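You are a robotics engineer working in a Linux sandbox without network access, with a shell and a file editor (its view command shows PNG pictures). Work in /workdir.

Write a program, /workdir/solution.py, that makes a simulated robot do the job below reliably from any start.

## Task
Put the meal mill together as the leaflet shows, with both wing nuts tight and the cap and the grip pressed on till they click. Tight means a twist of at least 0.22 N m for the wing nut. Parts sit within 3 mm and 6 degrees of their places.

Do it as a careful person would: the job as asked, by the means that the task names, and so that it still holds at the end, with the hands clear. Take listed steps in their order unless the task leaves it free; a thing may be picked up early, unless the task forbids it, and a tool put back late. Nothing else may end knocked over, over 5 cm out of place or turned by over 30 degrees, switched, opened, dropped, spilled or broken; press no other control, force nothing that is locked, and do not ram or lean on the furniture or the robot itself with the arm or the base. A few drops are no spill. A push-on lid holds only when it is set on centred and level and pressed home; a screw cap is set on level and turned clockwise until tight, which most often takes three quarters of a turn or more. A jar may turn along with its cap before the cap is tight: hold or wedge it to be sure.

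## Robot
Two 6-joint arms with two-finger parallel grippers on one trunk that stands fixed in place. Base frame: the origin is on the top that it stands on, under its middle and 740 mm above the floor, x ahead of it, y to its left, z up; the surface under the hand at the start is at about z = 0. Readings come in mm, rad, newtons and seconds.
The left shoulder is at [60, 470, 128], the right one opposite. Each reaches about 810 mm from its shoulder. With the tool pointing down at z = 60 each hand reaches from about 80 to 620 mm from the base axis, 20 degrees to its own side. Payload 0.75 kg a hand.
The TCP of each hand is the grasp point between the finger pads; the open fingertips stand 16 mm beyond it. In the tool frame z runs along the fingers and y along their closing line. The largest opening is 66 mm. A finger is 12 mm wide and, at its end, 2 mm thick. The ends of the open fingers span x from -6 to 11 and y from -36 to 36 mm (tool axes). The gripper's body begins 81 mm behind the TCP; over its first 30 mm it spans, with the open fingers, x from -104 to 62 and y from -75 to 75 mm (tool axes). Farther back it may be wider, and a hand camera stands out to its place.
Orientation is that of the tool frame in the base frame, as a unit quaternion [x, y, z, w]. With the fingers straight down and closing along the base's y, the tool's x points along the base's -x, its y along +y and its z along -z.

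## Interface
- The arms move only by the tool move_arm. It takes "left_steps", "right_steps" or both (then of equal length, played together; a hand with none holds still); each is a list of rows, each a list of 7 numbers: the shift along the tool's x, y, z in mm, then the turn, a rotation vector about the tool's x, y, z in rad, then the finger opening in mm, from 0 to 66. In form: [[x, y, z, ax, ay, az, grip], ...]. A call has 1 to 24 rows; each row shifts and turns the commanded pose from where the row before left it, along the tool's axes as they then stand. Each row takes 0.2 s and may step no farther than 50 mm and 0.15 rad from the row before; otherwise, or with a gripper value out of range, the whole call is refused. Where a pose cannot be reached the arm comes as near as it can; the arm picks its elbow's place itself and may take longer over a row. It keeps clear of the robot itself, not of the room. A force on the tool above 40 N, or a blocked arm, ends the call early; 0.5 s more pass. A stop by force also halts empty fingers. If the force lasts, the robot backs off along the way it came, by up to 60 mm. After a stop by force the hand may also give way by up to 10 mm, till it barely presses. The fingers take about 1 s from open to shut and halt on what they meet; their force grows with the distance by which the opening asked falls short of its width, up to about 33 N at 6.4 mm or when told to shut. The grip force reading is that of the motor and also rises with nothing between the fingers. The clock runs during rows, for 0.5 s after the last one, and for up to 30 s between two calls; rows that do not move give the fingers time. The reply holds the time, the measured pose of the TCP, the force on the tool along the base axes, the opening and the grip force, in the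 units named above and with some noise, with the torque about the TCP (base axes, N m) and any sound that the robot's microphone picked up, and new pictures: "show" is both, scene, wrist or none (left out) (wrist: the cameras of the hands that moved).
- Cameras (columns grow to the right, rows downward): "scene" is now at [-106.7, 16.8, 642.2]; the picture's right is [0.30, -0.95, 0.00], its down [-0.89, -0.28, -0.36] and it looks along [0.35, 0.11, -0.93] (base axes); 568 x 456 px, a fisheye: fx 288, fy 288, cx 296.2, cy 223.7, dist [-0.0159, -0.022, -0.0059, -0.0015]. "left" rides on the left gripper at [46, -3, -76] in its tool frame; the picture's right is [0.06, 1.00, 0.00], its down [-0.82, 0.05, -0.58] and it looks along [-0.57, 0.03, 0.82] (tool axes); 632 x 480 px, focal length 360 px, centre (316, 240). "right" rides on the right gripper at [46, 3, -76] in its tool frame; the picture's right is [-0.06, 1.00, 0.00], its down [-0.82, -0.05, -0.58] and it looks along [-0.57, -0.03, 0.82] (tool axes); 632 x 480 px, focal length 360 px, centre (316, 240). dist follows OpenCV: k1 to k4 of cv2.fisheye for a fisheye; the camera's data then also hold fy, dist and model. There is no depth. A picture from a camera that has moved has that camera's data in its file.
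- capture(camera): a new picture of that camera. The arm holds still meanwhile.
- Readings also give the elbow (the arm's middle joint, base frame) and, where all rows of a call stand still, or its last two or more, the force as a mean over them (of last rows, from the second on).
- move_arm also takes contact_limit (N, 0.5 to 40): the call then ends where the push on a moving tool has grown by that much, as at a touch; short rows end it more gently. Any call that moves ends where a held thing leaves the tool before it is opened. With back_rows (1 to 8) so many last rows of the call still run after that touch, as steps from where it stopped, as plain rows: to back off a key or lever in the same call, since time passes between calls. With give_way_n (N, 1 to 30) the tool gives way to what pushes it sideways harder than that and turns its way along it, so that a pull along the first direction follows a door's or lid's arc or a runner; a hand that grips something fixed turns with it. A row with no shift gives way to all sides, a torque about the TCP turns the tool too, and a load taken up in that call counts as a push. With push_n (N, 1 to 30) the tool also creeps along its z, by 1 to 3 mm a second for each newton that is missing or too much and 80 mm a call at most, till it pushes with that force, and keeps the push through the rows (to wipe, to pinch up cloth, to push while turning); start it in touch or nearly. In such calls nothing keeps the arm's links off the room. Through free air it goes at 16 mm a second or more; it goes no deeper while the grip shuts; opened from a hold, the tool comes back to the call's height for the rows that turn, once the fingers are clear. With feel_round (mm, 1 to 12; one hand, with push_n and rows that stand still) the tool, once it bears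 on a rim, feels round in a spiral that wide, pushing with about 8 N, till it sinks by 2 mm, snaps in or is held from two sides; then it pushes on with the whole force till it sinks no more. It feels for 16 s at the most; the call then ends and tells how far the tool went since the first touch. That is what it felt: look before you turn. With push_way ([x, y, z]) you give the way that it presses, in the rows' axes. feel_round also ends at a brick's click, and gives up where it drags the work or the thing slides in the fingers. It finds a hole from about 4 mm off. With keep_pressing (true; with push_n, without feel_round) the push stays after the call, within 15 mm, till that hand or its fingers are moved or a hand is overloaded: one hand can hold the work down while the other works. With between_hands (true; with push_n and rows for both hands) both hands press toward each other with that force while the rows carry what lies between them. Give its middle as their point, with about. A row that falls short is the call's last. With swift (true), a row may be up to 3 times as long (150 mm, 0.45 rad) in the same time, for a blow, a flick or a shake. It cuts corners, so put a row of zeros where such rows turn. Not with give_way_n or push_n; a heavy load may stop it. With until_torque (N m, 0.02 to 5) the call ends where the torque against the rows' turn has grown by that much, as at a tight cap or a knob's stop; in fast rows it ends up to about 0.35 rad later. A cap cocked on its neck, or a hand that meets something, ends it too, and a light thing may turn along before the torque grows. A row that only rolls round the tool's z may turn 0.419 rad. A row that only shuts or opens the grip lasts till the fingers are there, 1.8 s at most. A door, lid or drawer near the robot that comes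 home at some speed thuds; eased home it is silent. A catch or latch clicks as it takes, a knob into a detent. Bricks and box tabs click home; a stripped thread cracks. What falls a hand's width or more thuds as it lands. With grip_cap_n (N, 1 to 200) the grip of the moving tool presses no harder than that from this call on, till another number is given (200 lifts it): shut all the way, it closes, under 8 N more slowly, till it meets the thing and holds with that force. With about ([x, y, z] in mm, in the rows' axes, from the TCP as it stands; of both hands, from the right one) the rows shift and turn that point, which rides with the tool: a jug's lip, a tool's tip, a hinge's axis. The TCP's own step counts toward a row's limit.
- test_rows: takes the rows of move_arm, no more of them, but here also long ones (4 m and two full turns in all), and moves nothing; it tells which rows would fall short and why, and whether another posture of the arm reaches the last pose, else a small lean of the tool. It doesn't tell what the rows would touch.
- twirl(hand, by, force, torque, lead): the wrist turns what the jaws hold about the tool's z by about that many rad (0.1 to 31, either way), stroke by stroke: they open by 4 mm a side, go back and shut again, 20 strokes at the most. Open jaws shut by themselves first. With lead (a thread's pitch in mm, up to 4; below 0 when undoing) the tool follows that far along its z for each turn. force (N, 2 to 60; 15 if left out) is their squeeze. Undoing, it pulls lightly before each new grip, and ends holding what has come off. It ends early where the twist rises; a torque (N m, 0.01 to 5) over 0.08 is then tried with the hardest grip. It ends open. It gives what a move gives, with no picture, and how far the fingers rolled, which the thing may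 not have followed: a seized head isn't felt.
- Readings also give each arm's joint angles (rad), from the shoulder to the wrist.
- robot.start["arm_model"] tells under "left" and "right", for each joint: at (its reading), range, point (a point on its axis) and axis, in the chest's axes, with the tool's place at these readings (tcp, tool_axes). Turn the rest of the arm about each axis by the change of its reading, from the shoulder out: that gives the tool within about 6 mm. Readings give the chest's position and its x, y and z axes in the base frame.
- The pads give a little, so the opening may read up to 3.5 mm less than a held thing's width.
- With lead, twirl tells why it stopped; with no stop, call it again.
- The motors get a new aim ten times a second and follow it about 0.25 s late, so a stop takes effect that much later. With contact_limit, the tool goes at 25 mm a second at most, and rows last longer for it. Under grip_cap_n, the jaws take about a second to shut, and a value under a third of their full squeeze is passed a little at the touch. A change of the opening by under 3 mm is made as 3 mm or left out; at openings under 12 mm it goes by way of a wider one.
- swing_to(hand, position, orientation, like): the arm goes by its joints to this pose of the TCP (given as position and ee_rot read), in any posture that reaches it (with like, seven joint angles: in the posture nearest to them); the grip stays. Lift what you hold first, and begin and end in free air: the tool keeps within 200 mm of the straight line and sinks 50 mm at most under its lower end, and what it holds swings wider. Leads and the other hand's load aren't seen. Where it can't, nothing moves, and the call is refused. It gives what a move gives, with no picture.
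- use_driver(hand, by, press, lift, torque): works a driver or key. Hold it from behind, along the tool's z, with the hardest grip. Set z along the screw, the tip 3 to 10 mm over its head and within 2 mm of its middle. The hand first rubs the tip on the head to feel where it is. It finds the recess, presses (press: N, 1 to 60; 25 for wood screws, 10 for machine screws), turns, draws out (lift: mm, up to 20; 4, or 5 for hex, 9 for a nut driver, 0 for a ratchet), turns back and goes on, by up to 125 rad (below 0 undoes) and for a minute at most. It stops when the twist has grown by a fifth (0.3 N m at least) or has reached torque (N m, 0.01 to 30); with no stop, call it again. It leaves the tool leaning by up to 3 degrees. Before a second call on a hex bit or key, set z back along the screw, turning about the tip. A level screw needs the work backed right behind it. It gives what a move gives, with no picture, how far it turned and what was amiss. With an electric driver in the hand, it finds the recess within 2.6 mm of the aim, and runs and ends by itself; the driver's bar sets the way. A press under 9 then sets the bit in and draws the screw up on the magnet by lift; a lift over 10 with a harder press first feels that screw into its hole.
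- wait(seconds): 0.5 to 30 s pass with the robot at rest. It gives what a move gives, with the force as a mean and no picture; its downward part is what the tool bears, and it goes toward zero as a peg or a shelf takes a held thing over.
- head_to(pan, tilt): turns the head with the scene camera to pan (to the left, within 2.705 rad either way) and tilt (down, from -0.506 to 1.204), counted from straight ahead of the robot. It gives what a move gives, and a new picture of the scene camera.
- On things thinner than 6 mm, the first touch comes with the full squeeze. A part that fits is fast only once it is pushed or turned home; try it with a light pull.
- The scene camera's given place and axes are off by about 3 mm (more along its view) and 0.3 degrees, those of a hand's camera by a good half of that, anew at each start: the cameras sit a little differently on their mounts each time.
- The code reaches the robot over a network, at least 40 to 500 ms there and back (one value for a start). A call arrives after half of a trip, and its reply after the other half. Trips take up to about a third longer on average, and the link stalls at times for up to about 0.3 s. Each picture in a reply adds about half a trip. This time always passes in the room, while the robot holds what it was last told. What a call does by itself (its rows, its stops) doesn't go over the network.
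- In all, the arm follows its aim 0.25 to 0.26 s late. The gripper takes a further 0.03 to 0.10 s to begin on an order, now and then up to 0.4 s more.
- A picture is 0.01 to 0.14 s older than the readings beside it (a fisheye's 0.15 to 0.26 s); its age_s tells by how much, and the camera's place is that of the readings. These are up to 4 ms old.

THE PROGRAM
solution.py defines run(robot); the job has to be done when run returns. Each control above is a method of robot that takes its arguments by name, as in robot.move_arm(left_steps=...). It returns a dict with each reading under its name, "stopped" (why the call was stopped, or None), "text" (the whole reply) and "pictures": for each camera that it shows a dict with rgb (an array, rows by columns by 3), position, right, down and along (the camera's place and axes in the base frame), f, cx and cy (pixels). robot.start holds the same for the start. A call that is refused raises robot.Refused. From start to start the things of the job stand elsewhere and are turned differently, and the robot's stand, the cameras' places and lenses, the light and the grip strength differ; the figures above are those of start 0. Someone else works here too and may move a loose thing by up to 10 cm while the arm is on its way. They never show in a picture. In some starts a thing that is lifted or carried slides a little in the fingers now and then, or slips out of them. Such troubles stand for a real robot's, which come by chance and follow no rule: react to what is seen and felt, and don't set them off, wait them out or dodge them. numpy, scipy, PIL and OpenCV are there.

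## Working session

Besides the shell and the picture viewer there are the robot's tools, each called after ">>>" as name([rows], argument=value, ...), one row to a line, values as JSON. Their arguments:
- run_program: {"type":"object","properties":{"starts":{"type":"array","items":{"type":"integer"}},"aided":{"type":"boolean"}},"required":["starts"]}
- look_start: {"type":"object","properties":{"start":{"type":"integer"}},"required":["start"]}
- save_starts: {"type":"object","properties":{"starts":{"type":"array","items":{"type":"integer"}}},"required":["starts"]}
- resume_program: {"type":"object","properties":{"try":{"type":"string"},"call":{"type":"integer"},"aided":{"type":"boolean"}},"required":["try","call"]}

Start 0 reads:
clock: 0.0
left_position: [309.1, 172.7, 307.8]
left_ee_rot: [0.002, 1.0, 0.007, -0.007]
left_wrist_force: [0.2, -0.8, 0.4]
left_moment: [0.01, 0.02, 0.01]
left_opening: 66.0
left_finger_force: 0.0
left_joint angles: [0.873, 0.159, 0.0, 1.098, 0.002, 1.904, 0.869]
left_elbow: [127.9, 389.0, 415.0]
right_position: [262.0, -120.7, 307.1]
right_ee_rot: [-0.004, 1.0, -0.01, -0.006]
right_wrist_force: [-0.7, -0.6, 0.3]
right_moment: [0.0, 0.0, -0.02]
right_opening: 66.0
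right_finger_force: 0.1
right_joint angles: [1.045, 0.225, 0.0, 1.007, 0.002, 1.932, 1.038]
right_elbow: [122.9, -362.0, 407.1]
chest position: [0.1, 0.1, 127.9]
chest axes: [[1.0, 0.0004, 0.0], [-0.0004, 1.0, 0.0], [0.0, 0.0, 1.0]]
head pan, tilt: [0.305, 1.201]
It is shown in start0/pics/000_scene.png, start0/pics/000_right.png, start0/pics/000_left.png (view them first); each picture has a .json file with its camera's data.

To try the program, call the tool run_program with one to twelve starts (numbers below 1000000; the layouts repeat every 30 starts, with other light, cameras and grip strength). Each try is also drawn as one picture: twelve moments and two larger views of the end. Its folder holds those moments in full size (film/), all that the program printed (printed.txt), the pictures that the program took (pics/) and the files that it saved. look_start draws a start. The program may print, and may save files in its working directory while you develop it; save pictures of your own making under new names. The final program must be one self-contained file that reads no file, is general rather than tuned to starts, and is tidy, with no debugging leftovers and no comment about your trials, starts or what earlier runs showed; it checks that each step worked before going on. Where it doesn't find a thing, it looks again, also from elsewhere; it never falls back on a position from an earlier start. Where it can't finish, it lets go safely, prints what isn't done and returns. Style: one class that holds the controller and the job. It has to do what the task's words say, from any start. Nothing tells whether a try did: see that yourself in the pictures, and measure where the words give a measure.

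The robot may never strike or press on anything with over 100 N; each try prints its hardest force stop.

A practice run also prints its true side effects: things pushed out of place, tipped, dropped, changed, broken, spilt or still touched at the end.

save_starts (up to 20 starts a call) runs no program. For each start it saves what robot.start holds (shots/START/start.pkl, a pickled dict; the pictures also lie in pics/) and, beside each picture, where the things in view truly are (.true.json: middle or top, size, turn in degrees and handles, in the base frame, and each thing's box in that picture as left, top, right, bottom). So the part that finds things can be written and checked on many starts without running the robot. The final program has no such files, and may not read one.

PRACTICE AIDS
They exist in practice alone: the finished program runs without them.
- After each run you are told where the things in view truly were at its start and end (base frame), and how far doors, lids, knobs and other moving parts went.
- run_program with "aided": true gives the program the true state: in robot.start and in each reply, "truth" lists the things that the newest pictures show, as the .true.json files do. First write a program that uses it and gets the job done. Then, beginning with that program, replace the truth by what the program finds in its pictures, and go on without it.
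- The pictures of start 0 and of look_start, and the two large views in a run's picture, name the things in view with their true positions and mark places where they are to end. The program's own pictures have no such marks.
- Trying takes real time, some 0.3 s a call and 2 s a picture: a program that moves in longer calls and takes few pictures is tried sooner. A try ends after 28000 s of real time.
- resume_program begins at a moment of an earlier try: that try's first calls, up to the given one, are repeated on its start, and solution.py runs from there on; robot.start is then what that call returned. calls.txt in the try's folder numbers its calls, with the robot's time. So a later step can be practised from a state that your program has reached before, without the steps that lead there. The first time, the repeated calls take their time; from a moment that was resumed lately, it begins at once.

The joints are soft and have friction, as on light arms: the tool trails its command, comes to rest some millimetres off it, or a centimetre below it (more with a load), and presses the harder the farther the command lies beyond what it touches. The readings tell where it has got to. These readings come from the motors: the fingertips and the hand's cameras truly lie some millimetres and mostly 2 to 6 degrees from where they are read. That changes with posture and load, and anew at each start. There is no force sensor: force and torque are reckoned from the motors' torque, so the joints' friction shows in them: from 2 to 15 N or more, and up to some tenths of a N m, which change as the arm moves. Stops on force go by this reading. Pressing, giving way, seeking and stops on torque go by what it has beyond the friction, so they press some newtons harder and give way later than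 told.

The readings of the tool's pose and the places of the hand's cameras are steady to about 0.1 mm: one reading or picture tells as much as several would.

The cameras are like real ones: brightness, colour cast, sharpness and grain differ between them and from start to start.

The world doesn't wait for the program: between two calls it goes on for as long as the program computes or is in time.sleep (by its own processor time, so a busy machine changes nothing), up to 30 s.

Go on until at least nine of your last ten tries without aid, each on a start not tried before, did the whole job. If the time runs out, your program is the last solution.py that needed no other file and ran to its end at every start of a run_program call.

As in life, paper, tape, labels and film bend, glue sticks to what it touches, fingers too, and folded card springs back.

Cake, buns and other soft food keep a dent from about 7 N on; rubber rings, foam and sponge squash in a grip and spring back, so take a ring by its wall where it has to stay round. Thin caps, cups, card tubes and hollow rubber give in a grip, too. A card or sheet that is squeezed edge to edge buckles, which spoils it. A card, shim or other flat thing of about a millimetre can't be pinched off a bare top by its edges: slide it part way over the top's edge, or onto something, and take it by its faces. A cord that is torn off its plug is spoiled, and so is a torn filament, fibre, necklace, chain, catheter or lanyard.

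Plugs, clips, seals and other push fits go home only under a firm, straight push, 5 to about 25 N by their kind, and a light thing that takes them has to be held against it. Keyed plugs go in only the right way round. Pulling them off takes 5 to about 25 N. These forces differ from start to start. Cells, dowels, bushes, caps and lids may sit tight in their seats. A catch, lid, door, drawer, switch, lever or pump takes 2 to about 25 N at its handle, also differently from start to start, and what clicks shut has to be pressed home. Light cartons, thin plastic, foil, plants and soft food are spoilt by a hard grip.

```bash
cd /workdir; ls -laR . | head -50; cat start0/pics/*.json; nproc; free -g; python3 -V
```

```text
.:
total 16
drwxr-xr-x  4 agent agent 4096 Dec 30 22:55 .
drwxr-xr-x 22 root  root  4096 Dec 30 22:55 ..
drwxr-xr-x  2 agent agent 4096 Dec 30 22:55 pics
drwxr-xr-x  3 agent agent 4096 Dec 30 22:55 start0

./pics:
total 8
drwxr-xr-x 2 agent agent 4096 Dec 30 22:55 .
drwxr-xr-x 4 agent agent 4096 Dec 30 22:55 ..

./start0:
total 12
drwxr-xr-x 3 agent agent 4096 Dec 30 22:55 .
drwxr-xr-x 4 agent agent 4096 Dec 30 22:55 ..
drwxr-xr-x 2 agent agent 4096 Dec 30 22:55 pics

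./start0/pics:
total 1216
drwxr-xr-x 2 agent agent   4096 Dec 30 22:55 .
drwxr-xr-x 3 agent agent   4096 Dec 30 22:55 ..
-rw-r--r-- 1 agent agent    194 Jan  1  1970 000_left.json
-rw-r--r-- 1 agent agent 438973 Jan  1  1970 000_left.png
-rw-r--r-- 1 agent agent    197 Jan  1  1970 000_right.json
-rw-r--r-- 1 agent agent 368941 Jan  1  1970 000_right.png
-rw-r--r-- 1 agent agent    271 Jan  1  1970 000_scene.json
-rw-r--r-- 1 agent agent 409512 Jan  1  1970 000_scene.png
{"position": [265.5, 169.1, 384.8], "right": [-0.055, 0.9983, 0.0155], "down": [0.8251, 0.0366, 0.5638], "along": [0.5623, 0.0438, -0.8258], "f": 360.4, "cx": 316.0, "cy": 240.0, "age_s": 0.092}{"position": [217.9, -117.2, 382.1], "right": [0.0522, 0.9985, -0.0187], "down": [0.8242, -0.0325, 0.5653], "along": [0.5639, -0.045, -0.8247], "f": 360.4, "cx": 316.0, "cy": 240.0, "age_s": 0.108}{"position": [-106.7, 16.8, 642.2], "right": [0.3017, -0.9534, 0.0], "down": [-0.8886, -0.2812, -0.3624], "along": [0.3455, 0.1093, -0.932], "f": 288.0, "cx": 296.2, "cy": 223.7, "fy": 288.0, "dist": [-0.0159, -0.022, -0.0059, -0.0015], "model": "fisheye", "age_s": 0.24}2
               total        used        free      shared  buff/cache   available
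Mem:               3           0           3           0           0           3
Swap:              0           0           0
Python 3.13.15
```

View /workdir/start0/pics/000_scene.png

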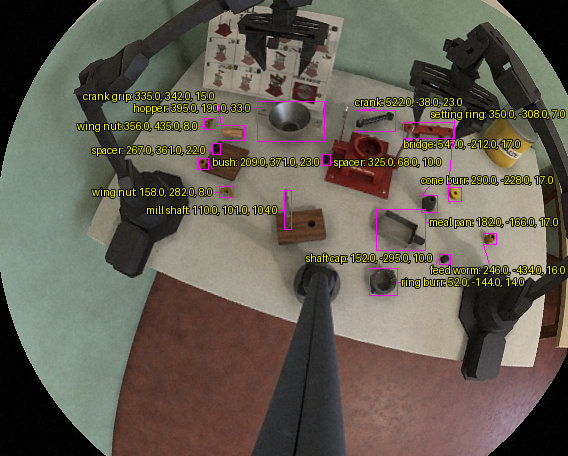

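View /workdir/start0/pics/000_right.png

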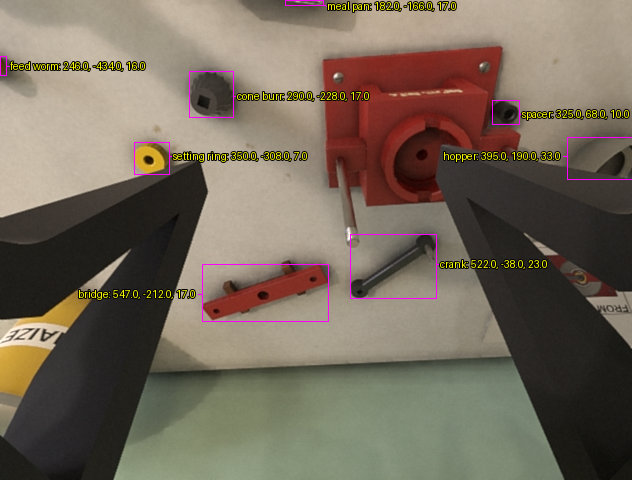

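View /workdir/start0/pics/000_left.png

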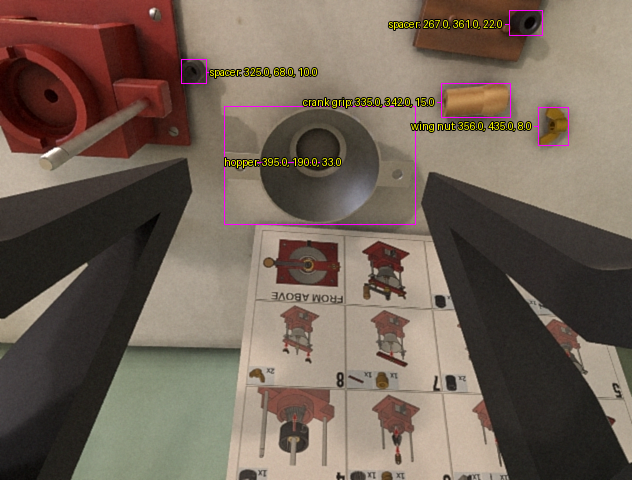

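>>> save_starts(starts=[0,1,2,3,4,5,6,7,8,9,10,11,12,13,14,15,16,17,18,19])

```text
shots/0: start.pkl, pics/000_scene.true.json, pics/000_right.true.json, pics/000_left.true.json
shots/1: start.pkl, pics/000_scene.true.json, pics/000_right.true.json, pics/000_left.true.json
shots/2: start.pkl, pics/000_scene.true.json, pics/000_right.true.json, pics/000_left.true.json
shots/3: start.pkl, pics/000_scene.true.json, pics/000_right.true.json, pics/000_left.true.json
shots/4: start.pkl, pics/000_scene.true.json, pics/000_right.true.json, pics/000_left.true.json
shots/5: start.pkl, pics/000_scene.true.json, pics/000_right.true.json, pics/000_left.true.json
shots/6: start.pkl, pics/000_scene.true.json, pics/000_right.true.json, pics/000_left.true.json
shots/7: start.pkl, pics/000_scene.true.json, pics/000_right.true.json, pics/000_left.true.json
shots/8: start.pkl, pics/000_scene.true.json, pics/000_right.true.json, pics/000_left.true.json
shots/9: start.pkl, pics/000_scene.true.json, pics/000_right.true.json, pics/000_left.true.json
shots/10: start.pkl, pics/000_scene.true.json, pics/000_right.true.json, pics/000_left.true.json
shots/11: start.pkl, pics/000_scene.true.json, pics/000_right.true.json, pics/000_left.true.json
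shots/12: start.pkl, pics/000_scene.true.json, pics/000_right.true.json, pics/000_left.true.json
shots/13: start.pkl, pics/000_scene.true.json, pics/000_right.true.json, pics/000_left.true.json
shots/14: start.pkl, pics/000_scene.true.json, pics/000_right.true.json, pics/000_left.true.json
shots/15: start.pkl, pics/000_scene.true.json, pics/000_right.true.json, pics/000_left.true.json
shots/16: start.pkl, pics/000_scene.true.json, pics/000_right.true.json, pics/000_left.true.json
shots/17: start.pkl, pics/000_scene.true.json, pics/000_right.true.json, pics/000_left.true.json
shots/18: start.pkl, pics/000_scene.true.json, pics/000_right.true.json, pics/000_left.true.json
shots/19: start.pkl, pics/000_scene.true.json, pics/000_right.true.json, pics/000_left.true.json
```

```bash
cd /workdir; ls shots/0 shots/0/*; cat shots/0/pics/*scene.true.json; python3 -c "
import pickle
d=pickle.load(open('shots/0/start.pkl','rb'))
for k,v in d.items():
    if k=='pictures':
        for c,p in v.items(): print(c,{a:(b if a!='rgb' else b.shape) for a,b in p.items()})
    else: print(k,v)
"; pip list 2>/dev/null
```

```text
shots/0/start.pkl

shots/0:
pics
start.pkl

shots/0/pics:
000_left.json
000_left.png
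000_left.true.json
000_right.json
000_right.png
000_right.true.json
000_scene.json
000_scene.png
000_scene.true.json
{"time_s": 0.0, "things": [{"name": "meal pan", "centre": [182.0, -166.0, 17.0], "size": [58.0, 120.0, 34.0], "yaw": -11.0, "tilt": 0, "foot_top_z": [0.0, 34.0], "box": [376, 209, 425, 250]}, {"name": "mill shaft", "centre": [110.0, 101.0, 104.0], "size": [16.0, 16.0, 196.0], "yaw": -65.0, "tilt": 0, "foot_top_z": [6.0, 202.0], "box": [284, 190, 291, 229]}, {"name": "cone burr", "centre": [290.0, -228.0, 17.0], "size": [41.0, 41.0, 34.0], "yaw": 63.0, "tilt": 0, "foot_top_z": [0.0, 34.0], "box": [421, 195, 437, 212]}, {"name": "ring burr", "centre": [52.0, -144.0, 14.0], "size": [58.0, 72.0, 28.0], "yaw": -121.0, "tilt": 0, "foot_top_z": [0.0, 28.0], "box": [369, 268, 397, 295]}, {"name": "feed worm", "centre": [246.0, -434.0, 16.0], "size": [23.0, 23.0, 32.0], "yaw": 166.0, "tilt": 0, "foot_top_z": [0.0, 32.0], "box": [483, 233, 496, 244]}, {"name": "hopper", "centre": [395.0, 190.0, 33.0], "size": [176.0, 116.0, 66.0], "yaw": -90.0, "tilt": 0, "foot_top_z": [0.0, 66.0], "box": [257, 101, 324, 141]}, {"name": "spacer", "centre": [325.0, 68.0, 10.0], "size": [18.0, 18.0, 20.0], "yaw": 69.0, "tilt": 0, "foot_top_z": [0.0, 20.0], "box": [322, 154, 330, 165]}, {"name": "spacer", "centre": [267.0, 361.0, 22.0], "size": [18.0, 18.0, 20.0], "yaw": 140.0, "tilt": 0, "foot_top_z": [12.0, 32.0], "box": [212, 143, 220, 154]}, {"name": "bridge", "centre": [547.0, -212.0, 17.0], "size": [180.0, 28.0, 10.0], "yaw": -71.0, "tilt": 0, "foot_top_z": [12.0, 22.0], "box": [403, 122, 454, 138]}, {"name": "bush", "centre": [209.0, 371.0, 23.0], "size": [24.0, 24.0, 22.0], "yaw": -16.0, "tilt": 0, "foot_top_z": [12.0, 34.0], "box": [198, 158, 208, 169]}, {"name": "setting ring",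 "centre": [350.0, -308.0, 7.0], "size": [32.0, 32.0, 14.0], "yaw": -178.0, "tilt": 0, "foot_top_z": [0.0, 14.0], "box": [448, 187, 461, 201]}, {"name": "crank", "centre": [522.0, -38.0, 23.0], "size": [133.0, 24.0, 45.0], "yaw": 129.0, "tilt": 0, "foot_top_z": [0.0, 45.0], "box": [355, 110, 395, 131]}, {"name": "wing nut", "centre": [158.0, 282.0, 8.0], "size": [38.0, 16.0, 21.0], "yaw": -94.0, "tilt": 90, "foot_top_z": [0.0, 16.0], "box": [219, 186, 233, 197]}, {"name": "wing nut", "centre": [356.0, 435.0, 8.0], "size": [38.0, 16.0, 21.0], "yaw": 10.0, "tilt": 90, "foot_top_z": [0.0, 16.0], "box": [204, 118, 213, 129]}, {"name": "crank grip", "centre": [335.0, 342.0, 15.0], "size": [31.0, 31.0, 60.0], "yaw": -82.0, "tilt": 87, "foot_top_z": [-2.0, 32.0], "box": [221, 125, 244, 140]}, {"name": "shaft cap", "centre": [152.0, -295.0, 10.0], "size": [20.0, 20.0, 20.0], "yaw": 66.0, "tilt": 0, "foot_top_z": [0.0, 20.0], "box": [439, 254, 450, 264]}]}stopped None
text clock: 0.0
left_position: [309.1, 172.7, 307.8]
left_ee_rot: [0.002, 1.0, 0.007, -0.007]
left_wrist_force: [0.2, -0.8, 0.4]
left_moment: [0.01, 0.02, 0.01]
left_opening: 66.0
left_finger_force: 0.0
left_joint angles: [0.873, 0.159, 0.0, 1.098, 0.002, 1.904, 0.869]
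left_elbow: [127.9, 389.0, 415.0]
right_position: [262.0, -120.7, 307.1]
right_ee_rot: [-0.004, 1.0, -0.01, -0.006]
right_wrist_force: [-0.7, -0.6, 0.3]
right_moment: [0.0, 0.0, -0.02]
right_opening: 66.0
right_finger_force: 0.1
right_joint angles: [1.045, 0.225, 0.0, 1.007, 0.002, 1.932, 1.038]
right_elbow: [122.9, -362.0, 407.1]
chest position: [0.1, 0.1, 127.9]
chest axes: [[1.0, 0.0004, 0.0], [-0.0004, 1.0, 0.0], [0.0, 0.0, 1.0]]
head pan, tilt: [0.305, 1.201]
clock 0.0
left_position [309.1, 172.7, 307.8]
left_ee_rot [0.002, 1.0, 0.007, -0.007]
left_wrist_force [0.2, -0.8, 0.4]
left_moment [0.01, 0.02, 0.01]
left_opening 66.0
left_finger_force 0.0
left_joint angles [0.873, 0.159, 0.0, 1.098, 0.002, 1.904, 0.869]
left_elbow [127.9, 389.0, 415.0]
right_position [262.0, -120.7, 307.1]
right_ee_rot [-0.004, 1.0, -0.01, -0.006]
right_wrist_force [-0.7, -0.6, 0.3]
right_moment [0.0, 0.0, -0.02]
right_opening 66.0
right_finger_force 0.1
right_joint angles [1.045, 0.225, 0.0, 1.007, 0.002, 1.932, 1.038]
right_elbow [122.9, -362.0, 407.1]
chest position [0.1, 0.1, 127.9]
chest axes [[1.0, 0.0004, 0.0], [-0.0004, 1.0, 0.0], [0.0, 0.0, 1.0]]
head pan, tilt [0.305, 1.201]
scene {'position': array([-106.7,   16.8,  642.2]), 'right': array([ 0.3017, -0.9534,  0.    ]), 'down': array([-0.8886, -0.2812, -0.3624]), 'along': array([ 0.3455,  0.1093, -0.932 ]), 'f': 288.0, 'cx': 296.2, 'cy': 223.7, 'fy': 288.0, 'dist': array([-0.0159, -0.022 , -0.0059, -0.0015]), 'model': 'fisheye', 'age_s': 0.24, 'rgb': (456, 568, 3)}
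right {'position': array([ 217.9, -117.2,  382.1]), 'right': array([ 0.0522,  0.9985, -0.0187]), 'down': array([ 0.8242, -0.0325,  0.5653]), 'along': array([ 0.5639, -0.045 , -0.8247]), 'f': 360.4, 'cx': 316.0, 'cy': 240.0, 'age_s': 0.108, 'rgb': (480, 632, 3)}
left {'position': array([265.5, 169.1, 384.8]), 'right': array([-0.055 ,  0.9983,  0.0155]), 'down': array([0.8251, 0.0366, 0.5638]), 'along': array([ 0.5623,  0.0438, -0.8258]), 'f': 360.4, 'cx': 316.0, 'cy': 240.0, 'age_s': 0.092, 'rgb': (480, 632, 3)}
arm_model {'left': {'at': [0.87319, 0.15935, 0.0, 1.09746, 0.00175, 1.90468, 0.86848], 'range': [[-3.05433, 3.05433], [-1.81514, 1.22173], [0.0, 0.0], [0.03491, 3.10669], [-3.05433, 3.05433], [-1.8326, 2.19911], [-3.05433, 3.05433]], 'point': [[60.0, 470.0, -48.0], [60.0, 470.0, 0.0], [60.0, 470.0, 0.0], [128.3, 388.5, 286.8], [250.5, 242.7, 348.6], [311.6, 169.8, 379.5], [310.1, 171.3, 274.8]], 'axis': [[0.0, 0.0, -1.0], [0.7664, 0.6423, 0.0], [0.0, 0.0, 0.0], [0.7664, 0.6423, 0.0], [-0.6109, 0.7289, -0.309], [0.7668, 0.6419, -0.0017], [0.0139, -0.0141, 0.9998]], 'slides': [False, False, False, False, False, False, False], 'tcp': [308.9, 172.6, 179.8], 'tool_axes': [[-0.9999, 0.0044, 0.0132], [0.0046, 0.9999, 0.014], [-0.0131, 0.0141, -0.9998]]}, 'right': {'at': [1.04615, 0.22515, 0.0, 1.00688, 0.00122, 1.93156, 1.03777], 'range': [[-3.05433, 3.05433], [-1.81514, 1.22173], [0.0, 0.0], [0.03491, 3.10669], [-3.05433, 3.05433], [-1.8326, 2.19911], [-3.05433, 3.05433]], 'point': [[60.0, -470.0, -48.0], [60.0, -470.0, 0.0], [60.0, -470.0, 0.0], [122.6, -361.8, 279.2], [217.1, -198.5, 345.6], [264.4, -116.9, 378.9], [263.1, -118.8, 274.1]], 'axis': [[0.0, 0.0, 1.0], [-0.8655, 0.501, 0.0], [0.0, 0.0, 0.0], [-0.8655, 0.501, 0.0], [0.4725, 0.8163, 0.3323], [-0.8657, 0.5006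, 0.0012], [-0.0121, -0.0185, -0.9998]], 'slides': [False, False, False, False, False, False, False], 'tcp': [262.1, -120.6, 179.2], 'tool_axes': [[-0.9999, -0.0078, 0.0114], [-0.008, 0.9998, -0.0184], [-0.0113, -0.0185, -0.9998]]}}
```

```bash
cd /workdir; python3 -c "
import numpy, scipy, cv2, PIL; print(numpy.__version__, scipy.__version__, cv2.__version__, PIL.__version__)
import pkgutil; print([m.name for m in pkgutil.iter_modules() if 'site-packages' in str(m.module_finder)])
"; which gcc g++ cc clang; mkdir -p tools view; cat > tools/mont.py <<'E'
import sys,cv2,numpy as np
def mont(files,out,cols=3,scale=1.0,labels=None):
    ims=[cv2.imread(f) if isinstance(f,str) else f for f in files]
    ims=[cv2.resize(i,None,fx=scale,fy=scale,interpolation=cv2.INTER_CUBIC if scale>1 else cv2.INTER_AREA) for i in ims]
    h=max(i.shape[0] for i in ims);w=max(i.shape[1] for i in ims)
    rows=(len(ims)+cols-1)//cols
    M=np.zeros((rows*h,cols*w,3),np.uint8)
    for k,i in enumerate(ims):
        if i.ndim==2: i=cv2.cvtColor(i,cv2.COLOR_GRAY2BGR)
        i=i.copy()
        lab=labels[k] if labels else (files[k][-28:] if isinstance(files[k],str) else str(k))
        cv2.putText(i,lab,(3,12),cv2.FONT_HERSHEY_SIMPLEX,0.45,(0,255,255),1)
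        M[k//cols*h:k//cols*h+i.shape[0],k%cols*w:k%cols*w+i.shape[1]]=i
    cv2.imwrite(out,M)
if __name__=='__main__':
    mont(sys.argv[4:],sys.argv[1],int(sys.argv[2]),float(sys.argv[3]))
E
python3 tools/mont.py view/a.png 3 1.0 shots/{0,1,2,3,4,5,6,7,8}/pics/000_scene.png
```

```text
2.3.5 1.16.1 4.12.0 12.3.0
['OpenGL', 'PIL', 'absl', 'etils', 'fsspec', 'glfw', 'importlib_resources', 'mujoco', 'numpy', 'scipy', 'typing_extensions', 'zipp']which: no gcc in (/usr/local/sbin:/usr/local/bin:/usr/sbin:/usr/bin:/sbin:/bin)
which: no g++ in (/usr/local/sbin:/usr/local/bin:/usr/sbin:/usr/bin:/sbin:/bin)
which: no cc in (/usr/local/sbin:/usr/local/bin:/usr/sbin:/usr/bin:/sbin:/bin)
which: no clang in (/usr/local/sbin:/usr/local/bin:/usr/sbin:/usr/bin:/sbin:/bin)
```

View /workdir/view/a.png

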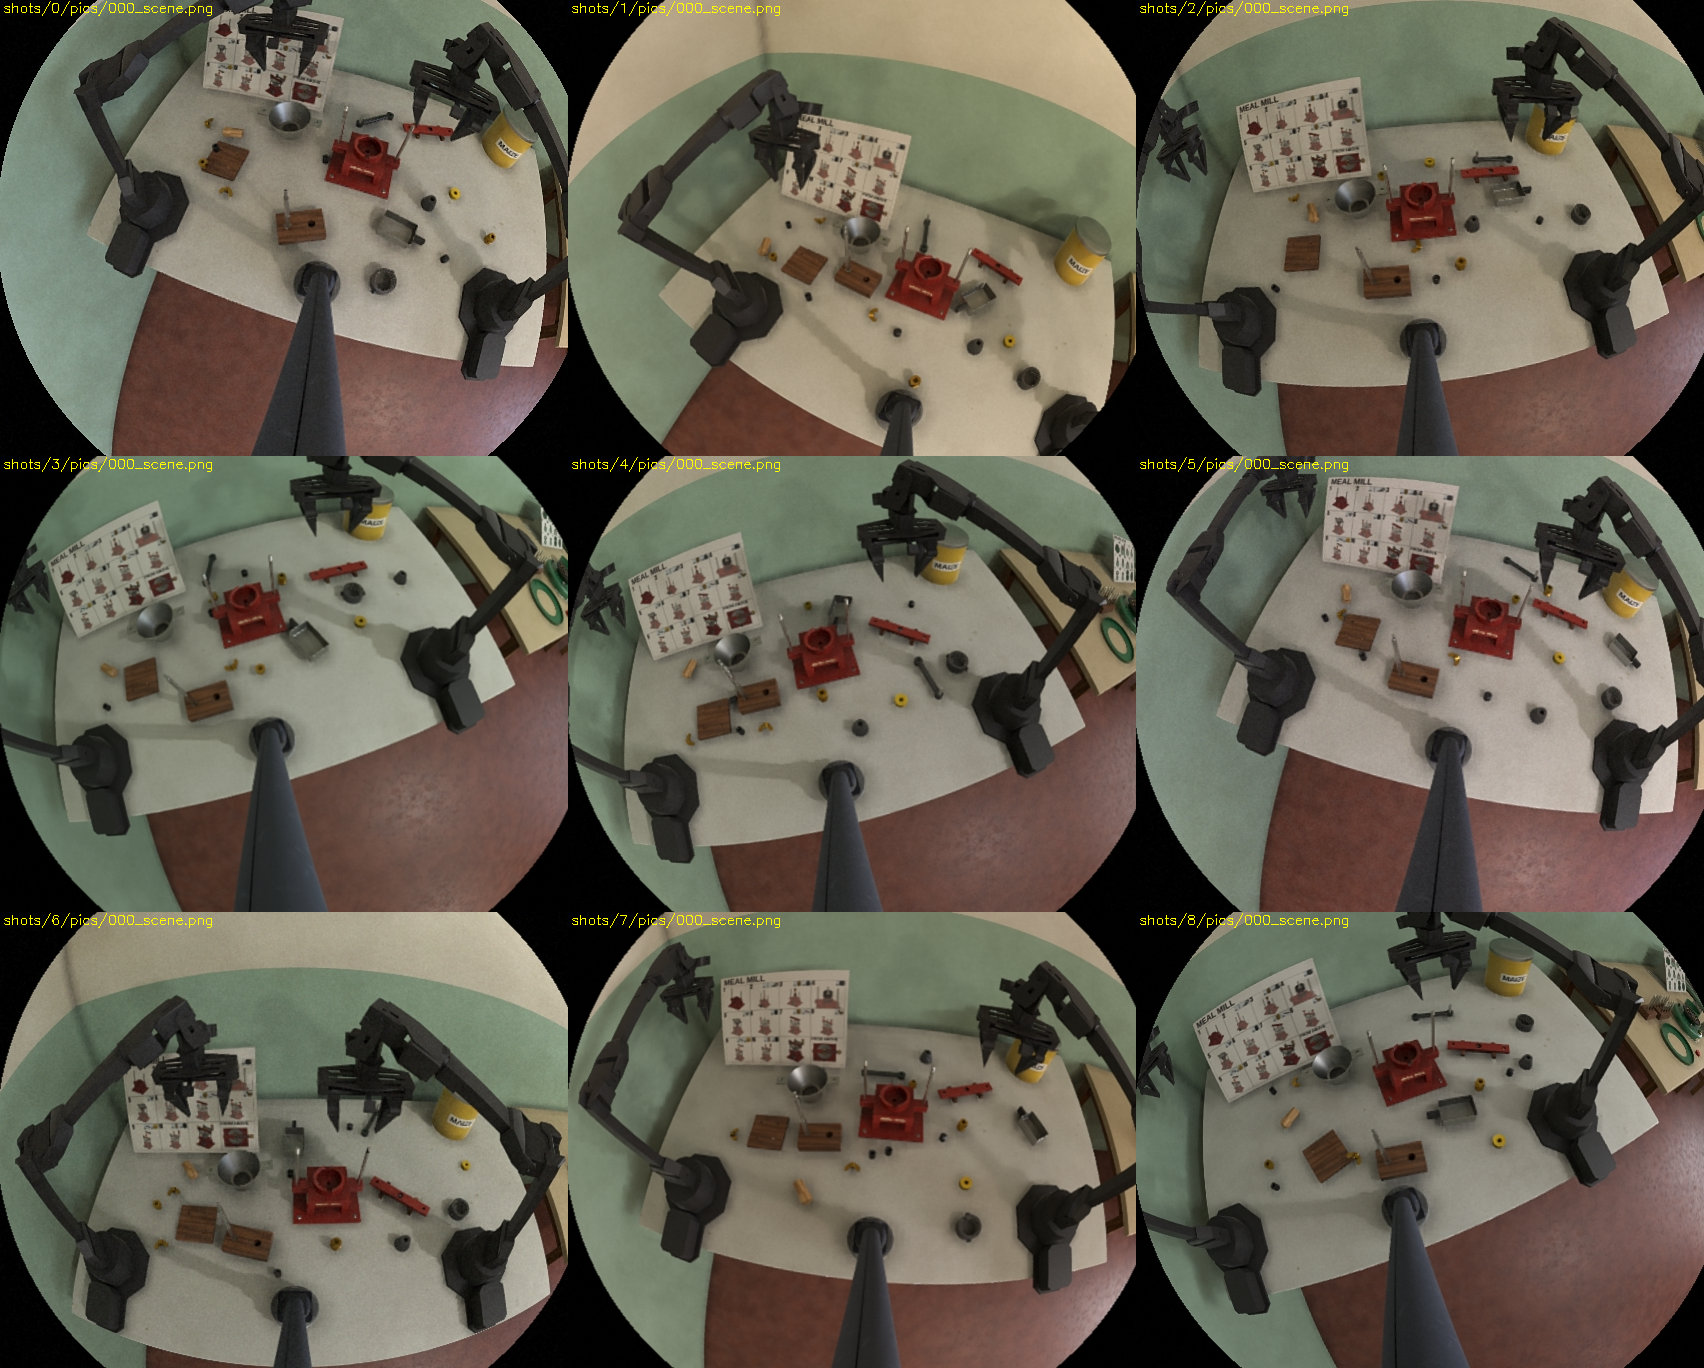

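>>> save_starts(starts=[20,21,22,23,24,25,26,27,28,29])

```text
shots/20: start.pkl, pics/000_scene.true.json, pics/000_right.true.json, pics/000_left.true.json
shots/21: start.pkl, pics/000_scene.true.json, pics/000_right.true.json, pics/000_left.true.json
shots/22: start.pkl, pics/000_scene.true.json, pics/000_right.true.json, pics/000_left.true.json
shots/23: start.pkl, pics/000_scene.true.json, pics/000_right.true.json, pics/000_left.true.json
shots/24: start.pkl, pics/000_scene.true.json, pics/000_right.true.json, pics/000_left.true.json
shots/25: start.pkl, pics/000_scene.true.json, pics/000_right.true.json, pics/000_left.true.json
shots/26: start.pkl, pics/000_scene.true.json, pics/000_right.true.json, pics/000_left.true.json
shots/27: start.pkl, pics/000_scene.true.json, pics/000_right.true.json, pics/000_left.true.json
shots/28: start.pkl, pics/000_scene.true.json, pics/000_right.true.json, pics/000_left.true.json
shots/29: start.pkl, pics/000_scene.true.json, pics/000_right.true.json, pics/000_left.true.json
```

```bash
cd /workdir; cat > tools/tab.py <<'E'
import json,collections,pickle
D=collections.defaultdict(list)
for s in range(30):
    seen={}
    for c in ('scene','left','right'):
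        for t in json.load(open(f'shots/{s}/pics/000_{c}.true.json'))['things']:
            seen[(t['name'],tuple(t.get('centre',t.get('top',[]))))]=t
    for (n,c),t in seen.items(): D[n].append((s,t))
for n,l in D.items():
    print(n,len(l),set(tuple(t['size']) for s,t in l), set(k for s,t in l for k in t))
    print('  '+'; '.join('%d:%d,%d,%d y%d t%d'%(s,*t['centre'],t['yaw'],t['tilt']) for s,t in l))
E
python3 tools/tab.py
```

```text
meal pan 30 {(58.0, 120.0, 34.0)} {'tilt', 'name', 'size', 'box', 'yaw', 'centre', 'foot_top_z'}
  0:182,-166,17 y-11 t0; 1:342,-71,17 y-130 t0; 2:374,-295,17 y5 t0; 3:226,-148,17 y110 t0; 4:478,-108,17 y-116 t0; 5:377,-481,17 y-36 t0; 6:485,2,17 y89 t0; 7:351,-448,17 y119 t0; 8:183,-186,17 y170 t0; 9:191,-247,17 y26 t0; 10:169,67,17 y2 t0; 11:195,-156,17 y5 t0; 12:175,-96,17 y80 t0; 13:221,-137,17 y151 t0; 14:167,11,17 y93 t0; 15:204,-87,17 y80 t0; 16:365,-468,17 y116 t0; 17:139,-33,17 y3 t0; 18:380,-139,17 y-69 t0; 19:215,-222,17 y-179 t0; 20:548,30,17 y70 t0; 21:346,-299,17 y168 t0; 22:293,-60,17 y4 t0; 23:310,-218,17 y-82 t0; 24:327,-305,17 y-8 t0; 25:305,-429,17 y23 t0; 26:239,-185,17 y67 t0; 27:320,-343,17 y80 t0; 28:393,-352,17 y-16 t0; 29:186,-215,17 y-106 t0
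mill shaft 30 {(16.0, 16.0, 196.0)} {'tilt', 'name', 'size', 'box', 'yaw', 'centre', 'foot_top_z'}
  0:110,101,104 y-65 t0; 1:283,270,104 y-93 t0; 2:153,100,104 y-91 t0; 3:136,152,104 y-90 t0; 4:267,189,104 y-90 t0; 5:153,145,104 y-91 t0; 6:165,141,104 y-100 t0; 7:247,181,104 y-85 t0; 8:117,-1,104 y-100 t0; 9:274,200,104 y-98 t0; 10:291,261,104 y-98 t0; 11:254,182,104 y-99 t0; 12:277,181,104 y-96 t0; 13:255,280,104 y-68 t0; 14:275,176,104 y-98 t0; 15:231,296,104 y-81 t0; 16:283,198,104 y-78 t0; 17:248,177,104 y-94 t0; 18:166,269,104 y-94 t0; 19:165,-8,104 y-83 t0; 20:157,138,104 y-85 t0; 21:136,28,104 y-108 t0; 22:169,331,104 y-81 t0; 23:309,194,104 y-113 t0; 24:249,188,104 y-100 t0; 25:190,210,104 y-108 t0; 26:272,227,104 y-73 t0; 27:243,257,104 y-87 t0; 28:261,196,104 y-73 t0; 29:153,134,104 y-117 t0
cone burr 30 {(41.0, 41.0, 34.0)} {'tilt', 'name', 'size', 'box', 'yaw', 'centre', 'foot_top_z'}
  0:290,-228,17 y63 t0; 1:222,-114,17 y-14 t0; 2:289,-160,17 y64 t0; 3:345,-500,17 y81 t0; 4:122,-75,17 y-115 t0; 5:130,-198,17 y-18 t0; 6:147,-264,17 y27 t0; 7:572,-131,17 y-121 t0; 8:253,-457,17 y110 t0; 9:224,-57,17 y-111 t0; 10:307,-179,17 y49 t0; 11:77,-217,17 y-111 t0; 12:444,-122,17 y-51 t0; 13:444,59,17 y110 t0; 14:199,-203,17 y113 t0; 15:358,-172,17 y92 t0; 16:312,-233,17 y-59 t0; 17:320,-169,17 y90 t0; 18:150,-87,17 y174 t0; 19:216,-467,17 y-167 t0; 20:224,-207,17 y-129 t0; 21:147,-582,17 y67 t0; 22:216,76,17 y91 t0; 23:200,48,17 y-118 t0; 24:150,-55,17 y57 t0; 25:122,8,17 y84 t0; 26:467,-57,17 y-4 t0; 27:223,-78,17 y174 t0; 28:214,-97,17 y73 t0; 29:126,-88,17 y116 t0
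ring burr 30 {(58.0, 72.0, 28.0)} {'tilt', 'name', 'size', 'box', 'yaw', 'centre', 'foot_top_z'}
  0:52,-144,14 y-121 t0; 1:179,-284,14 y22 t0; 2:281,-493,14 y-116 t0; 3:323,-324,14 y166 t0; 4:225,-378,14 y-57 t0; 5:218,-415,14 y64 t0; 6:223,-451,14 y-164 t0; 7:44,-226,14 y92 t0; 8:392,-542,14 y-140 t0; 9:241,-399,14 y76 t0; 10:406,-309,14 y30 t0; 11:277,-428,14 y165 t0; 12:155,-259,14 y-102 t0; 13:89,-261,14 y-173 t0; 14:195,-323,14 y105 t0; 15:169,59,14 y176 t0; 16:177,-197,14 y-79 t0; 17:57,-275,14 y-167 t0; 18:257,-405,14 y-93 t0; 19:311,-400,14 y-111 t0; 20:290,-325,14 y-23 t0; 21:105,-329,14 y67 t0; 22:202,-183,14 y-62 t0; 23:141,-43,14 y148 t0; 24:467,-443,14 y-173 t0; 25:121,-209,14 y-161 t0; 26:210,-54,14 y11 t0; 27:192,-330,14 y33 t0; 28:276,-327,14 y-124 t0; 29:259,-470,14 y-52 t0
feed worm 30 {(23.0, 23.0, 32.0)} {'tilt', 'name', 'size', 'box', 'yaw', 'centre', 'foot_top_z'}
  0:246,-434,16 y166 t0; 1:82,-4,16 y54 t0; 2:178,-109,16 y-47 t0; 3:430,-148,16 y77 t0; 4:225,-6,16 y-83 t0; 5:532,-208,16 y155 t0; 6:155,-96,16 y154 t0; 7:322,-223,16 y33 t0; 8:228,-290,16 y-133 t0; 9:117,-113,16 y163 t0; 10:172,-305,16 y-73 t0; 11:196,-23,16 y-75 t0; 12:318,-177,16 y25 t0; 13:187,-368,16 y-160 t0; 14:348,-169,16 y25 t0; 15:242,-190,16 y-128 t0; 16:360,-322,16 y134 t0; 17:219,-265,16 y163 t0; 18:449,129,16 y-39 t0; 19:393,-243,16 y101 t0; 20:385,-140,16 y-1 t0; 21:161,-160,16 y-82 t0; 22:317,48,16 y63 t0; 23:353,-394,16 y-97 t0; 24:91,-150,16 y-32 t0; 25:233,-265,16 y-137 t0; 26:40,-274,16 y-99 t0; 27:226,-227,16 y35 t0; 28:243,-497,16 y110 t0; 29:-6,-341,16 y-34 t0
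hopper 30 {(176.0, 116.0, 66.0)} {'tilt', 'name', 'size', 'box', 'yaw', 'centre', 'foot_top_z'}
  0:395,190,33 y-90 t0; 1:395,290,33 y-90 t0; 2:381,141,33 y96 t0; 3:382,220,33 y-90 t0; 4:401,211,33 y-84 t0; 5:396,183,33 y-90 t0; 6:343,144,33 y98 t0; 7:394,208,33 y-87 t0; 8:421,54,33 y91 t0; 9:416,196,33 y-90 t0; 10:550,90,33 y111 t0; 11:577,-52,33 y10 t0; 12:406,211,33 y-77 t0; 13:419,265,33 y-100 t0; 14:415,191,33 y-102 t0; 15:412,300,33 y-78 t0; 16:421,107,33 y89 t0; 17:533,1,33 y124 t0; 18:395,304,33 y-83 t0; 19:382,68,33 y92 t0; 20:410,236,33 y-94 t0; 21:411,63,33 y-89 t0; 22:578,156,33 y-98 t0; 23:538,-38,33 y-2 t0; 24:399,227,33 y-89 t0; 25:372,227,33 y92 t0; 26:410,229,33 y88 t0; 27:401,223,33 y-88 t0; 28:408,187,33 y-96 t0; 29:473,-48,33 y62 t0
spacer 58 {(18.0, 18.0, 20.0)} {'tilt', 'name', 'size', 'box', 'yaw', 'centre', 'foot_top_z'}
  0:325,68,10 y69 t0; 0:267,361,22 y140 t0; 1:170,330,10 y-174 t0; 2:156,371,10 y125 t0; 2:148,-46,10 y133 t0; 3:384,68,10 y-108 t0; 3:207,421,10 y-46 t0; 4:186,219,10 y-103 t0; 4:280,232,8 y-173 t90; 5:279,413,10 y-15 t0; 5:184,259,10 y150 t0; 6:362,12,10 y158 t0; 6:86,39,10 y99 t0; 7:215,14,10 y123 t0; 7:228,-26,10 y-47 t0; 8:166,297,10 y34 t0; 8:457,260,10 y-16 t0; 9:295,418,10 y-156 t0; 9:184,391,10 y-148 t0; 10:209,509,10 y61 t0; 10:413,412,10 y72 t0; 11:132,204,10 y4 t0; 11:241,31,10 y49 t0; 12:155,165,10 y-100 t0; 12:424,14,10 y25 t0; 13:162,387,10 y41 t0; 13:166,255,10 y75 t0; 14:339,379,10 y-50 t0; 14:150,145,10 y17 t0; 15:150,178,10 y-160 t0; 15:277,179,10 y62 t0; 16:273,426,10 y93 t0; 16:305,377,10 y48 t0; 17:414,326,10 y-90 t0; 17:319,310,10 y-8 t0; 18:268,319,8 y-148 t90; 18:434,430,10 y23 t0; 19:112,202,10 y-132 t0; 20:452,415,10 y-67 t0; 20:164,231,10 y122 t0; 21:406,291,10 y-172 t0; 21:167,289,10 y0 t0; 22:453,565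,10 y54 t0; 22:310,423,10 y-125 t0; 23:270,71,10 y51 t0; 23:386,413,10 y-167 t0; 24:282,227,8 y-165 t90; 24:152,286,10 y36 t0; 25:241,436,10 y106 t0; 25:278,470,10 y-35 t0; 26:145,100,10 y-18 t0; 26:191,449,10 y63 t0; 27:208,373,8 y-97 t90; 27:191,129,10 y-100 t0; 28:235,363,22 y-22 t0; 28:164,187,10 y-111 t0; 29:337,124,10 y173 t0; 29:273,275,10 y-43 t0
bridge 30 {(180.0, 28.0, 10.0)} {'tilt', 'name', 'size', 'box', 'yaw', 'centre', 'foot_top_z'}
  0:547,-212,17 y-71 t0; 1:486,-116,17 y-107 t0; 2:460,-250,17 y-90 t0; 3:414,-319,17 y-89 t0; 4:369,-258,17 y-128 t0; 5:451,-249,17 y-101 t0; 6:278,-278,17 y-128 t0; 7:448,-247,17 y-72 t0; 8:346,-347,17 y-116 t0; 9:517,-223,17 y-128 t0; 10:481,-127,17 y-92 t0; 11:393,-228,17 y-103 t0; 12:427,-287,17 y-78 t0; 13:522,-163,17 y-53 t0; 14:435,-241,17 y-109 t0; 15:452,-75,17 y-94 t0; 16:449,-204,17 y-94 t0; 17:533,-241,17 y-112 t0; 18:574,-27,17 y-64 t0; 19:521,-257,17 y-102 t0; 20:480,-123,17 y-113 t0; 21:538,-250,17 y-63 t0; 22:474,-59,17 y-82 t0; 23:441,-292,17 y-64 t0; 24:411,-252,17 y-93 t0; 25:439,-229,17 y-113 t0; 26:500,-195,17 y-101 t0; 27:443,-117,17 y-103 t0; 28:578,-209,17 y-129 t0; 29:415,-276,17 y-91 t0
bush 30 {(24.0, 24.0, 22.0)} {'tilt', 'name', 'size', 'box', 'yaw', 'centre', 'foot_top_z'}
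  0:209,371,23 y-16 t0; 1:229,495,11 y125 t0; 2:483,75,11 y11 t0; 3:175,-20,11 y93 t0; 4:541,-22,11 y10 t0; 5:463,-107,11 y133 t0; 6:247,373,11 y-97 t0; 7:454,-86,11 y7 t180; 8:228,301,11 y75 t0; 9:291,75,11 y127 t0; 10:162,259,11 y19 t0; 11:168,325,11 y91 t0; 12:172,272,23 y-57 t0; 13:532,52,11 y-67 t0; 14:218,149,11 y64 t0; 15:177,128,11 y106 t0; 16:448,337,11 y-64 t0; 17:343,191,11 y117 t0; 18:182,350,11 y-149 t0; 19:420,-101,11 y127 t0; 20:198,-63,11 y29 t0; 21:211,-234,11 y-49 t0; 22:226,285,11 y159 t0; 23:157,297,11 y122 t0; 24:514,-6,11 y-111 t0; 25:85,283,11 y173 t0; 26:237,70,11 y-112 t0; 27:142,211,11 y-117 t0; 28:158,83,11 y-78 t0; 29:98,277,11 y-126 t0
setting ring 30 {(32.0, 32.0, 14.0)} {'tilt', 'name', 'size', 'box', 'yaw', 'centre', 'foot_top_z'}
  0:350,-308,7 y-178 t0; 1:267,-203,7 y20 t0; 2:526,-74,7 y142 t0; 3:232,-307,7 y91 t0; 4:163,-191,7 y84 t0; 5:302,-245,7 y63 t0; 6:375,-536,7 y102 t0; 7:158,-224,7 y70 t0; 8:70,-265,7 y120 t0; 9:463,-345,7 y-45 t0; 10:173,-113,7 y41 t0; 11:242,-257,7 y2 t0; 12:31,-306,7 y93 t0; 13:450,-321,7 y50 t0; 14:282,-190,7 y106 t0; 15:433,-397,7 y49 t0; 16:211,-273,7 y108 t0; 17:229,-326,7 y-83 t0; 18:70,-224,7 y-149 t0; 19:514,-385,7 y110 t0; 20:212,-407,7 y-176 t0; 21:653,-330,7 y34 t0; 22:126,100,7 y-106 t0; 23:191,-209,7 y-144 t0; 24:255,-176,7 y65 t0; 25:36,-233,7 y37 t0; 26:459,-402,7 y-59 t0; 27:563,-268,7 y-106 t0; 28:454,-154,7 y-74 t0; 29:302,-239,7 y-73 t0
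crank 30 {(133.0, 24.0, 45.0)} {'tilt', 'name', 'size', 'box', 'yaw', 'centre', 'foot_top_z'}
  0:522,-38,23 y129 t0; 1:517,127,23 y13 t0; 2:520,-275,23 y87 t0; 3:558,51,23 y162 t0; 4:206,-282,23 y-172 t0; 5:607,-118,23 y-120 t0; 6:561,-246,23 y-31 t0; 7:485,3,23 y90 t0; 8:529,-280,23 y-103 t0; 9:327,-197,23 y-143 t0; 10:395,-173,23 y66 t0; 11:540,-241,23 y-123 t0; 12:297,-265,23 y148 t0; 13:329,-138,23 y-88 t0; 14:493,-44,23 y45 t0; 15:161,-329,23 y179 t0; 16:194,20,23 y112 t0; 17:437,-334,23 y-105 t0; 18:184,102,23 y172 t0; 19:310,-543,23 y-58 t0; 20:252,-124,23 y-166 t0; 21:424,-460,23 y-65 t0; 22:407,355,23 y47 t0; 23:179,-338,23 y157 t0; 24:482,-76,23 y12 t0; 25:263,-171,23 y-38 t0; 26:363,-178,23 y65 t0; 27:506,49,23 y-2 t0; 28:307,-225,23 y-7 t0; 29:347,-353,23 y82 t0
wing nut 60 {(38.0, 16.0, 21.0)} {'tilt', 'name', 'size', 'box', 'yaw', 'centre', 'foot_top_z'}
  0:158,282,8 y-94 t90; 0:356,435,8 y10 t90; 1:425,453,8 y120 t90; 1:203,157,8 y18 t90; 2:243,-10,8 y158 t90; 2:446,353,8 y113 t90; 3:209,45,8 y112 t90; 3:438,53,8 y145 t90; 4:180,151,8 y-99 t90; 4:192,378,8 y23 t90; 5:300,369,8 y5 t90; 5:231,31,8 y-139 t90; 6:136,338,8 y-68 t90; 6:296,337,8 y-74 t90; 7:236,400,8 y12 t90; 7:177,59,8 y-88 t90; 8:452,181,8 y10 t90; 8:162,71,10 y-140 t76; 9:133,251,20 y-48 t90; 9:178,46,8 y165 t90; 10:452,305,8 y-153 t90; 10:247,107,8 y-82 t90; 11:194,415,8 y137 t90; 11:453,376,8 y109 t90; 12:245,371,8 y14 t90; 12:183,-6,8 y-108 t90; 13:455,488,8 y13 t90; 13:273,83,16 y-63 t90; 14:347,328,8 y28 t90; 14:148,335,8 y-155 t90; 15:159,338,8 y97 t90; 15:224,512,8 y41 t90; 16:285,81,8 y175 t90; 16:379,382,8 y-90 t90; 17:434,165,8 y155 t90; 17:170,355,8 y-149 t90; 18:275,449,8 y89 t86; 18:385,531,8 y92 t90; 19:124,277,8 y-79 t90; 19:352,268,8 y-112 t90; 20:308,341,10 y-67 t79; 20:184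,405,8 y102 t90; 21:154,222,8 y36 t90; 21:455,231,8 y140 t90; 22:304,590,8 y-134 t90; 22:390,450,8 y83 t90; 23:450,115,8 y77 t90; 23:382,253,8 y-86 t90; 24:270,402,8 y-60 t90; 24:145,150,8 y3 t90; 25:179,86,8 y-16 t90; 25:89,85,8 y38 t90; 26:227,270,8 y176 t90; 26:149,370,8 y109 t90; 27:441,356,8 y146 t90; 27:396,438,8 y-176 t90; 28:272,29,16 y2 t90; 28:156,238,8 y121 t90; 29:405,110,8 y-11 t90; 29:412,311,8 y-119 t90
crank grip 30 {(31.0, 31.0, 60.0)} {'tilt', 'name', 'size', 'box', 'yaw', 'centre', 'foot_top_z'}
  0:335,342,15 y-82 t87; 1:245,544,15 y21 t87; 2:375,278,15 y19 t87; 3:313,402,15 y50 t87; 4:418,379,15 y-28 t87; 5:373,383,15 y-156 t87; 6:365,298,15 y41 t87; 7:96,168,15 y36 t87; 8:337,215,15 y-54 t87; 9:378,352,15 y68 t87; 10:432,494,15 y115 t87; 11:375,273,15 y132 t87; 12:340,369,15 y-101 t87; 13:386,480,15 y-90 t87; 14:148,204,15 y-169 t87; 15:377,505,15 y110 t87; 16:139,291,15 y-10 t87; 17:161,259,15 y109 t87; 18:233,514,15 y-145 t87; 19:450,207,15 y11 t87; 20:327,484,15 y70 t87; 21:310,318,15 y103 t87; 22:108,608,15 y-164 t87; 23:222,414,15 y-144 t87; 24:448,82,15 y-67 t87; 25:393,386,15 y-124 t87; 26:426,404,15 y69 t87; 27:69,298,15 y126 t87; 28:457,-22,15 y-83 t87; 29:385,255,15 y-178 t87
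shaft cap 28 {(20.0, 20.0, 20.0)} {'tilt', 'name', 'size', 'box', 'yaw', 'centre', 'foot_top_z'}
  0:152,-295,10 y66 t0; 1:183,83,10 y90 t0; 2:279,-353,10 y19 t0; 3:498,-51,10 y146 t0; 4:465,-334,10 y113 t0; 5:150,-66,10 y115 t0; 6:539,-173,10 y71 t0; 7:283,-169,10 y-99 t0; 8:239,-393,10 y81 t0; 9:365,-310,10 y-138 t0; 10:290,-291,10 y70 t0; 11:325,-360,10 y-4 t0; 12:527,-231,10 y95 t0; 13:303,-290,10 y49 t0; 14:371,-402,10 y-139 t0; 16:512,-197,10 y29 t0; 17:364,-315,10 y-73 t0; 18:76,-8,10 y17 t0; 19:204,-323,10 y52 t0; 20:358,-243,10 y-64 t0; 21:242,-512,10 y-48 t0; 23:503,-145,10 y-105 t0; 24:550,-266,10 y-171 t0; 25:450,-16,10 y-50 t0; 26:235,-316,10 y-21 t0; 27:253,-170,10 y163 t0; 28:144,-270,10 y-103 t0; 29:488,-302,10 y-131 t0
peg board 2 {(100.0, 100.0, 20.0)} {'tilt', 'name', 'size', 'yaw', 'centre', 'foot_top_z'}
  1:255,400,10 y-90 t0; 22:255,500,10 y-90 t0
shaft block 1 {(110.0, 70.0, 26.0)} {'tilt', 'name', 'size', 'yaw', 'centre', 'foot_top_z'}
  15:236,267,13 y-81 t0
bridge rest 1 {(102.0, 56.0, 12.0)} {'tilt', 'name', 'size', 'box', 'yaw', 'centre', 'foot_top_z'}
  19:521,-257,6 y-102 t0
```

>>> look_start(start=2)

```text
clock: 0.0
left_position: [300.3, 470.9, 328.7]
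left_ee_rot: [0.0, 1.0, -0.001, -0.008]
left_wrist_force: [-0.9, -0.2, 0.0]
left_moment: [-0.02, 0.02, 0.01]
left_opening: 65.9
left_finger_force: 0.0
left_joint angles: [-0.005, -0.328, 0.0, 1.569, 0.002, 1.918, -0.005]
left_elbow: [20.1, 470.1, 431.0]
right_position: [274.4, -223.9, 333.8]
right_ee_rot: [-0.002, 1.0, -0.006, -0.006]
right_wrist_force: [0.6, -0.3, -0.5]
right_moment: [-0.01, -0.02, -0.03]
right_opening: 65.9
right_finger_force: 0.2
right_joint angles: [0.853, -0.037, 0.0, 1.257, 0.0, 1.941, 0.848]
right_elbow: [91.9, -433.9, 430.0]
chest position: [-0.2, 0.0, 128.1]
chest axes: [[1.0, 0.0, 0.0], [0.0, 1.0, 0.0], [0.0, 0.0, 1.0]]
head pan, tilt: [-0.119, 1.012]
pictures: runs/003_start2/pics/000_scene.png, runs/003_start2/pics/000_right.png, runs/003_start2/pics/000_left.png
```

```bash
cd /workdir; python3 tools/mont.py view/a.png 3 1.0 shots/{1,2,6}/pics/000_left.png shots/{1,2,6}/pics/000_right.png; ls
```

```text
pics
runs
shots
start0
tools
view
```

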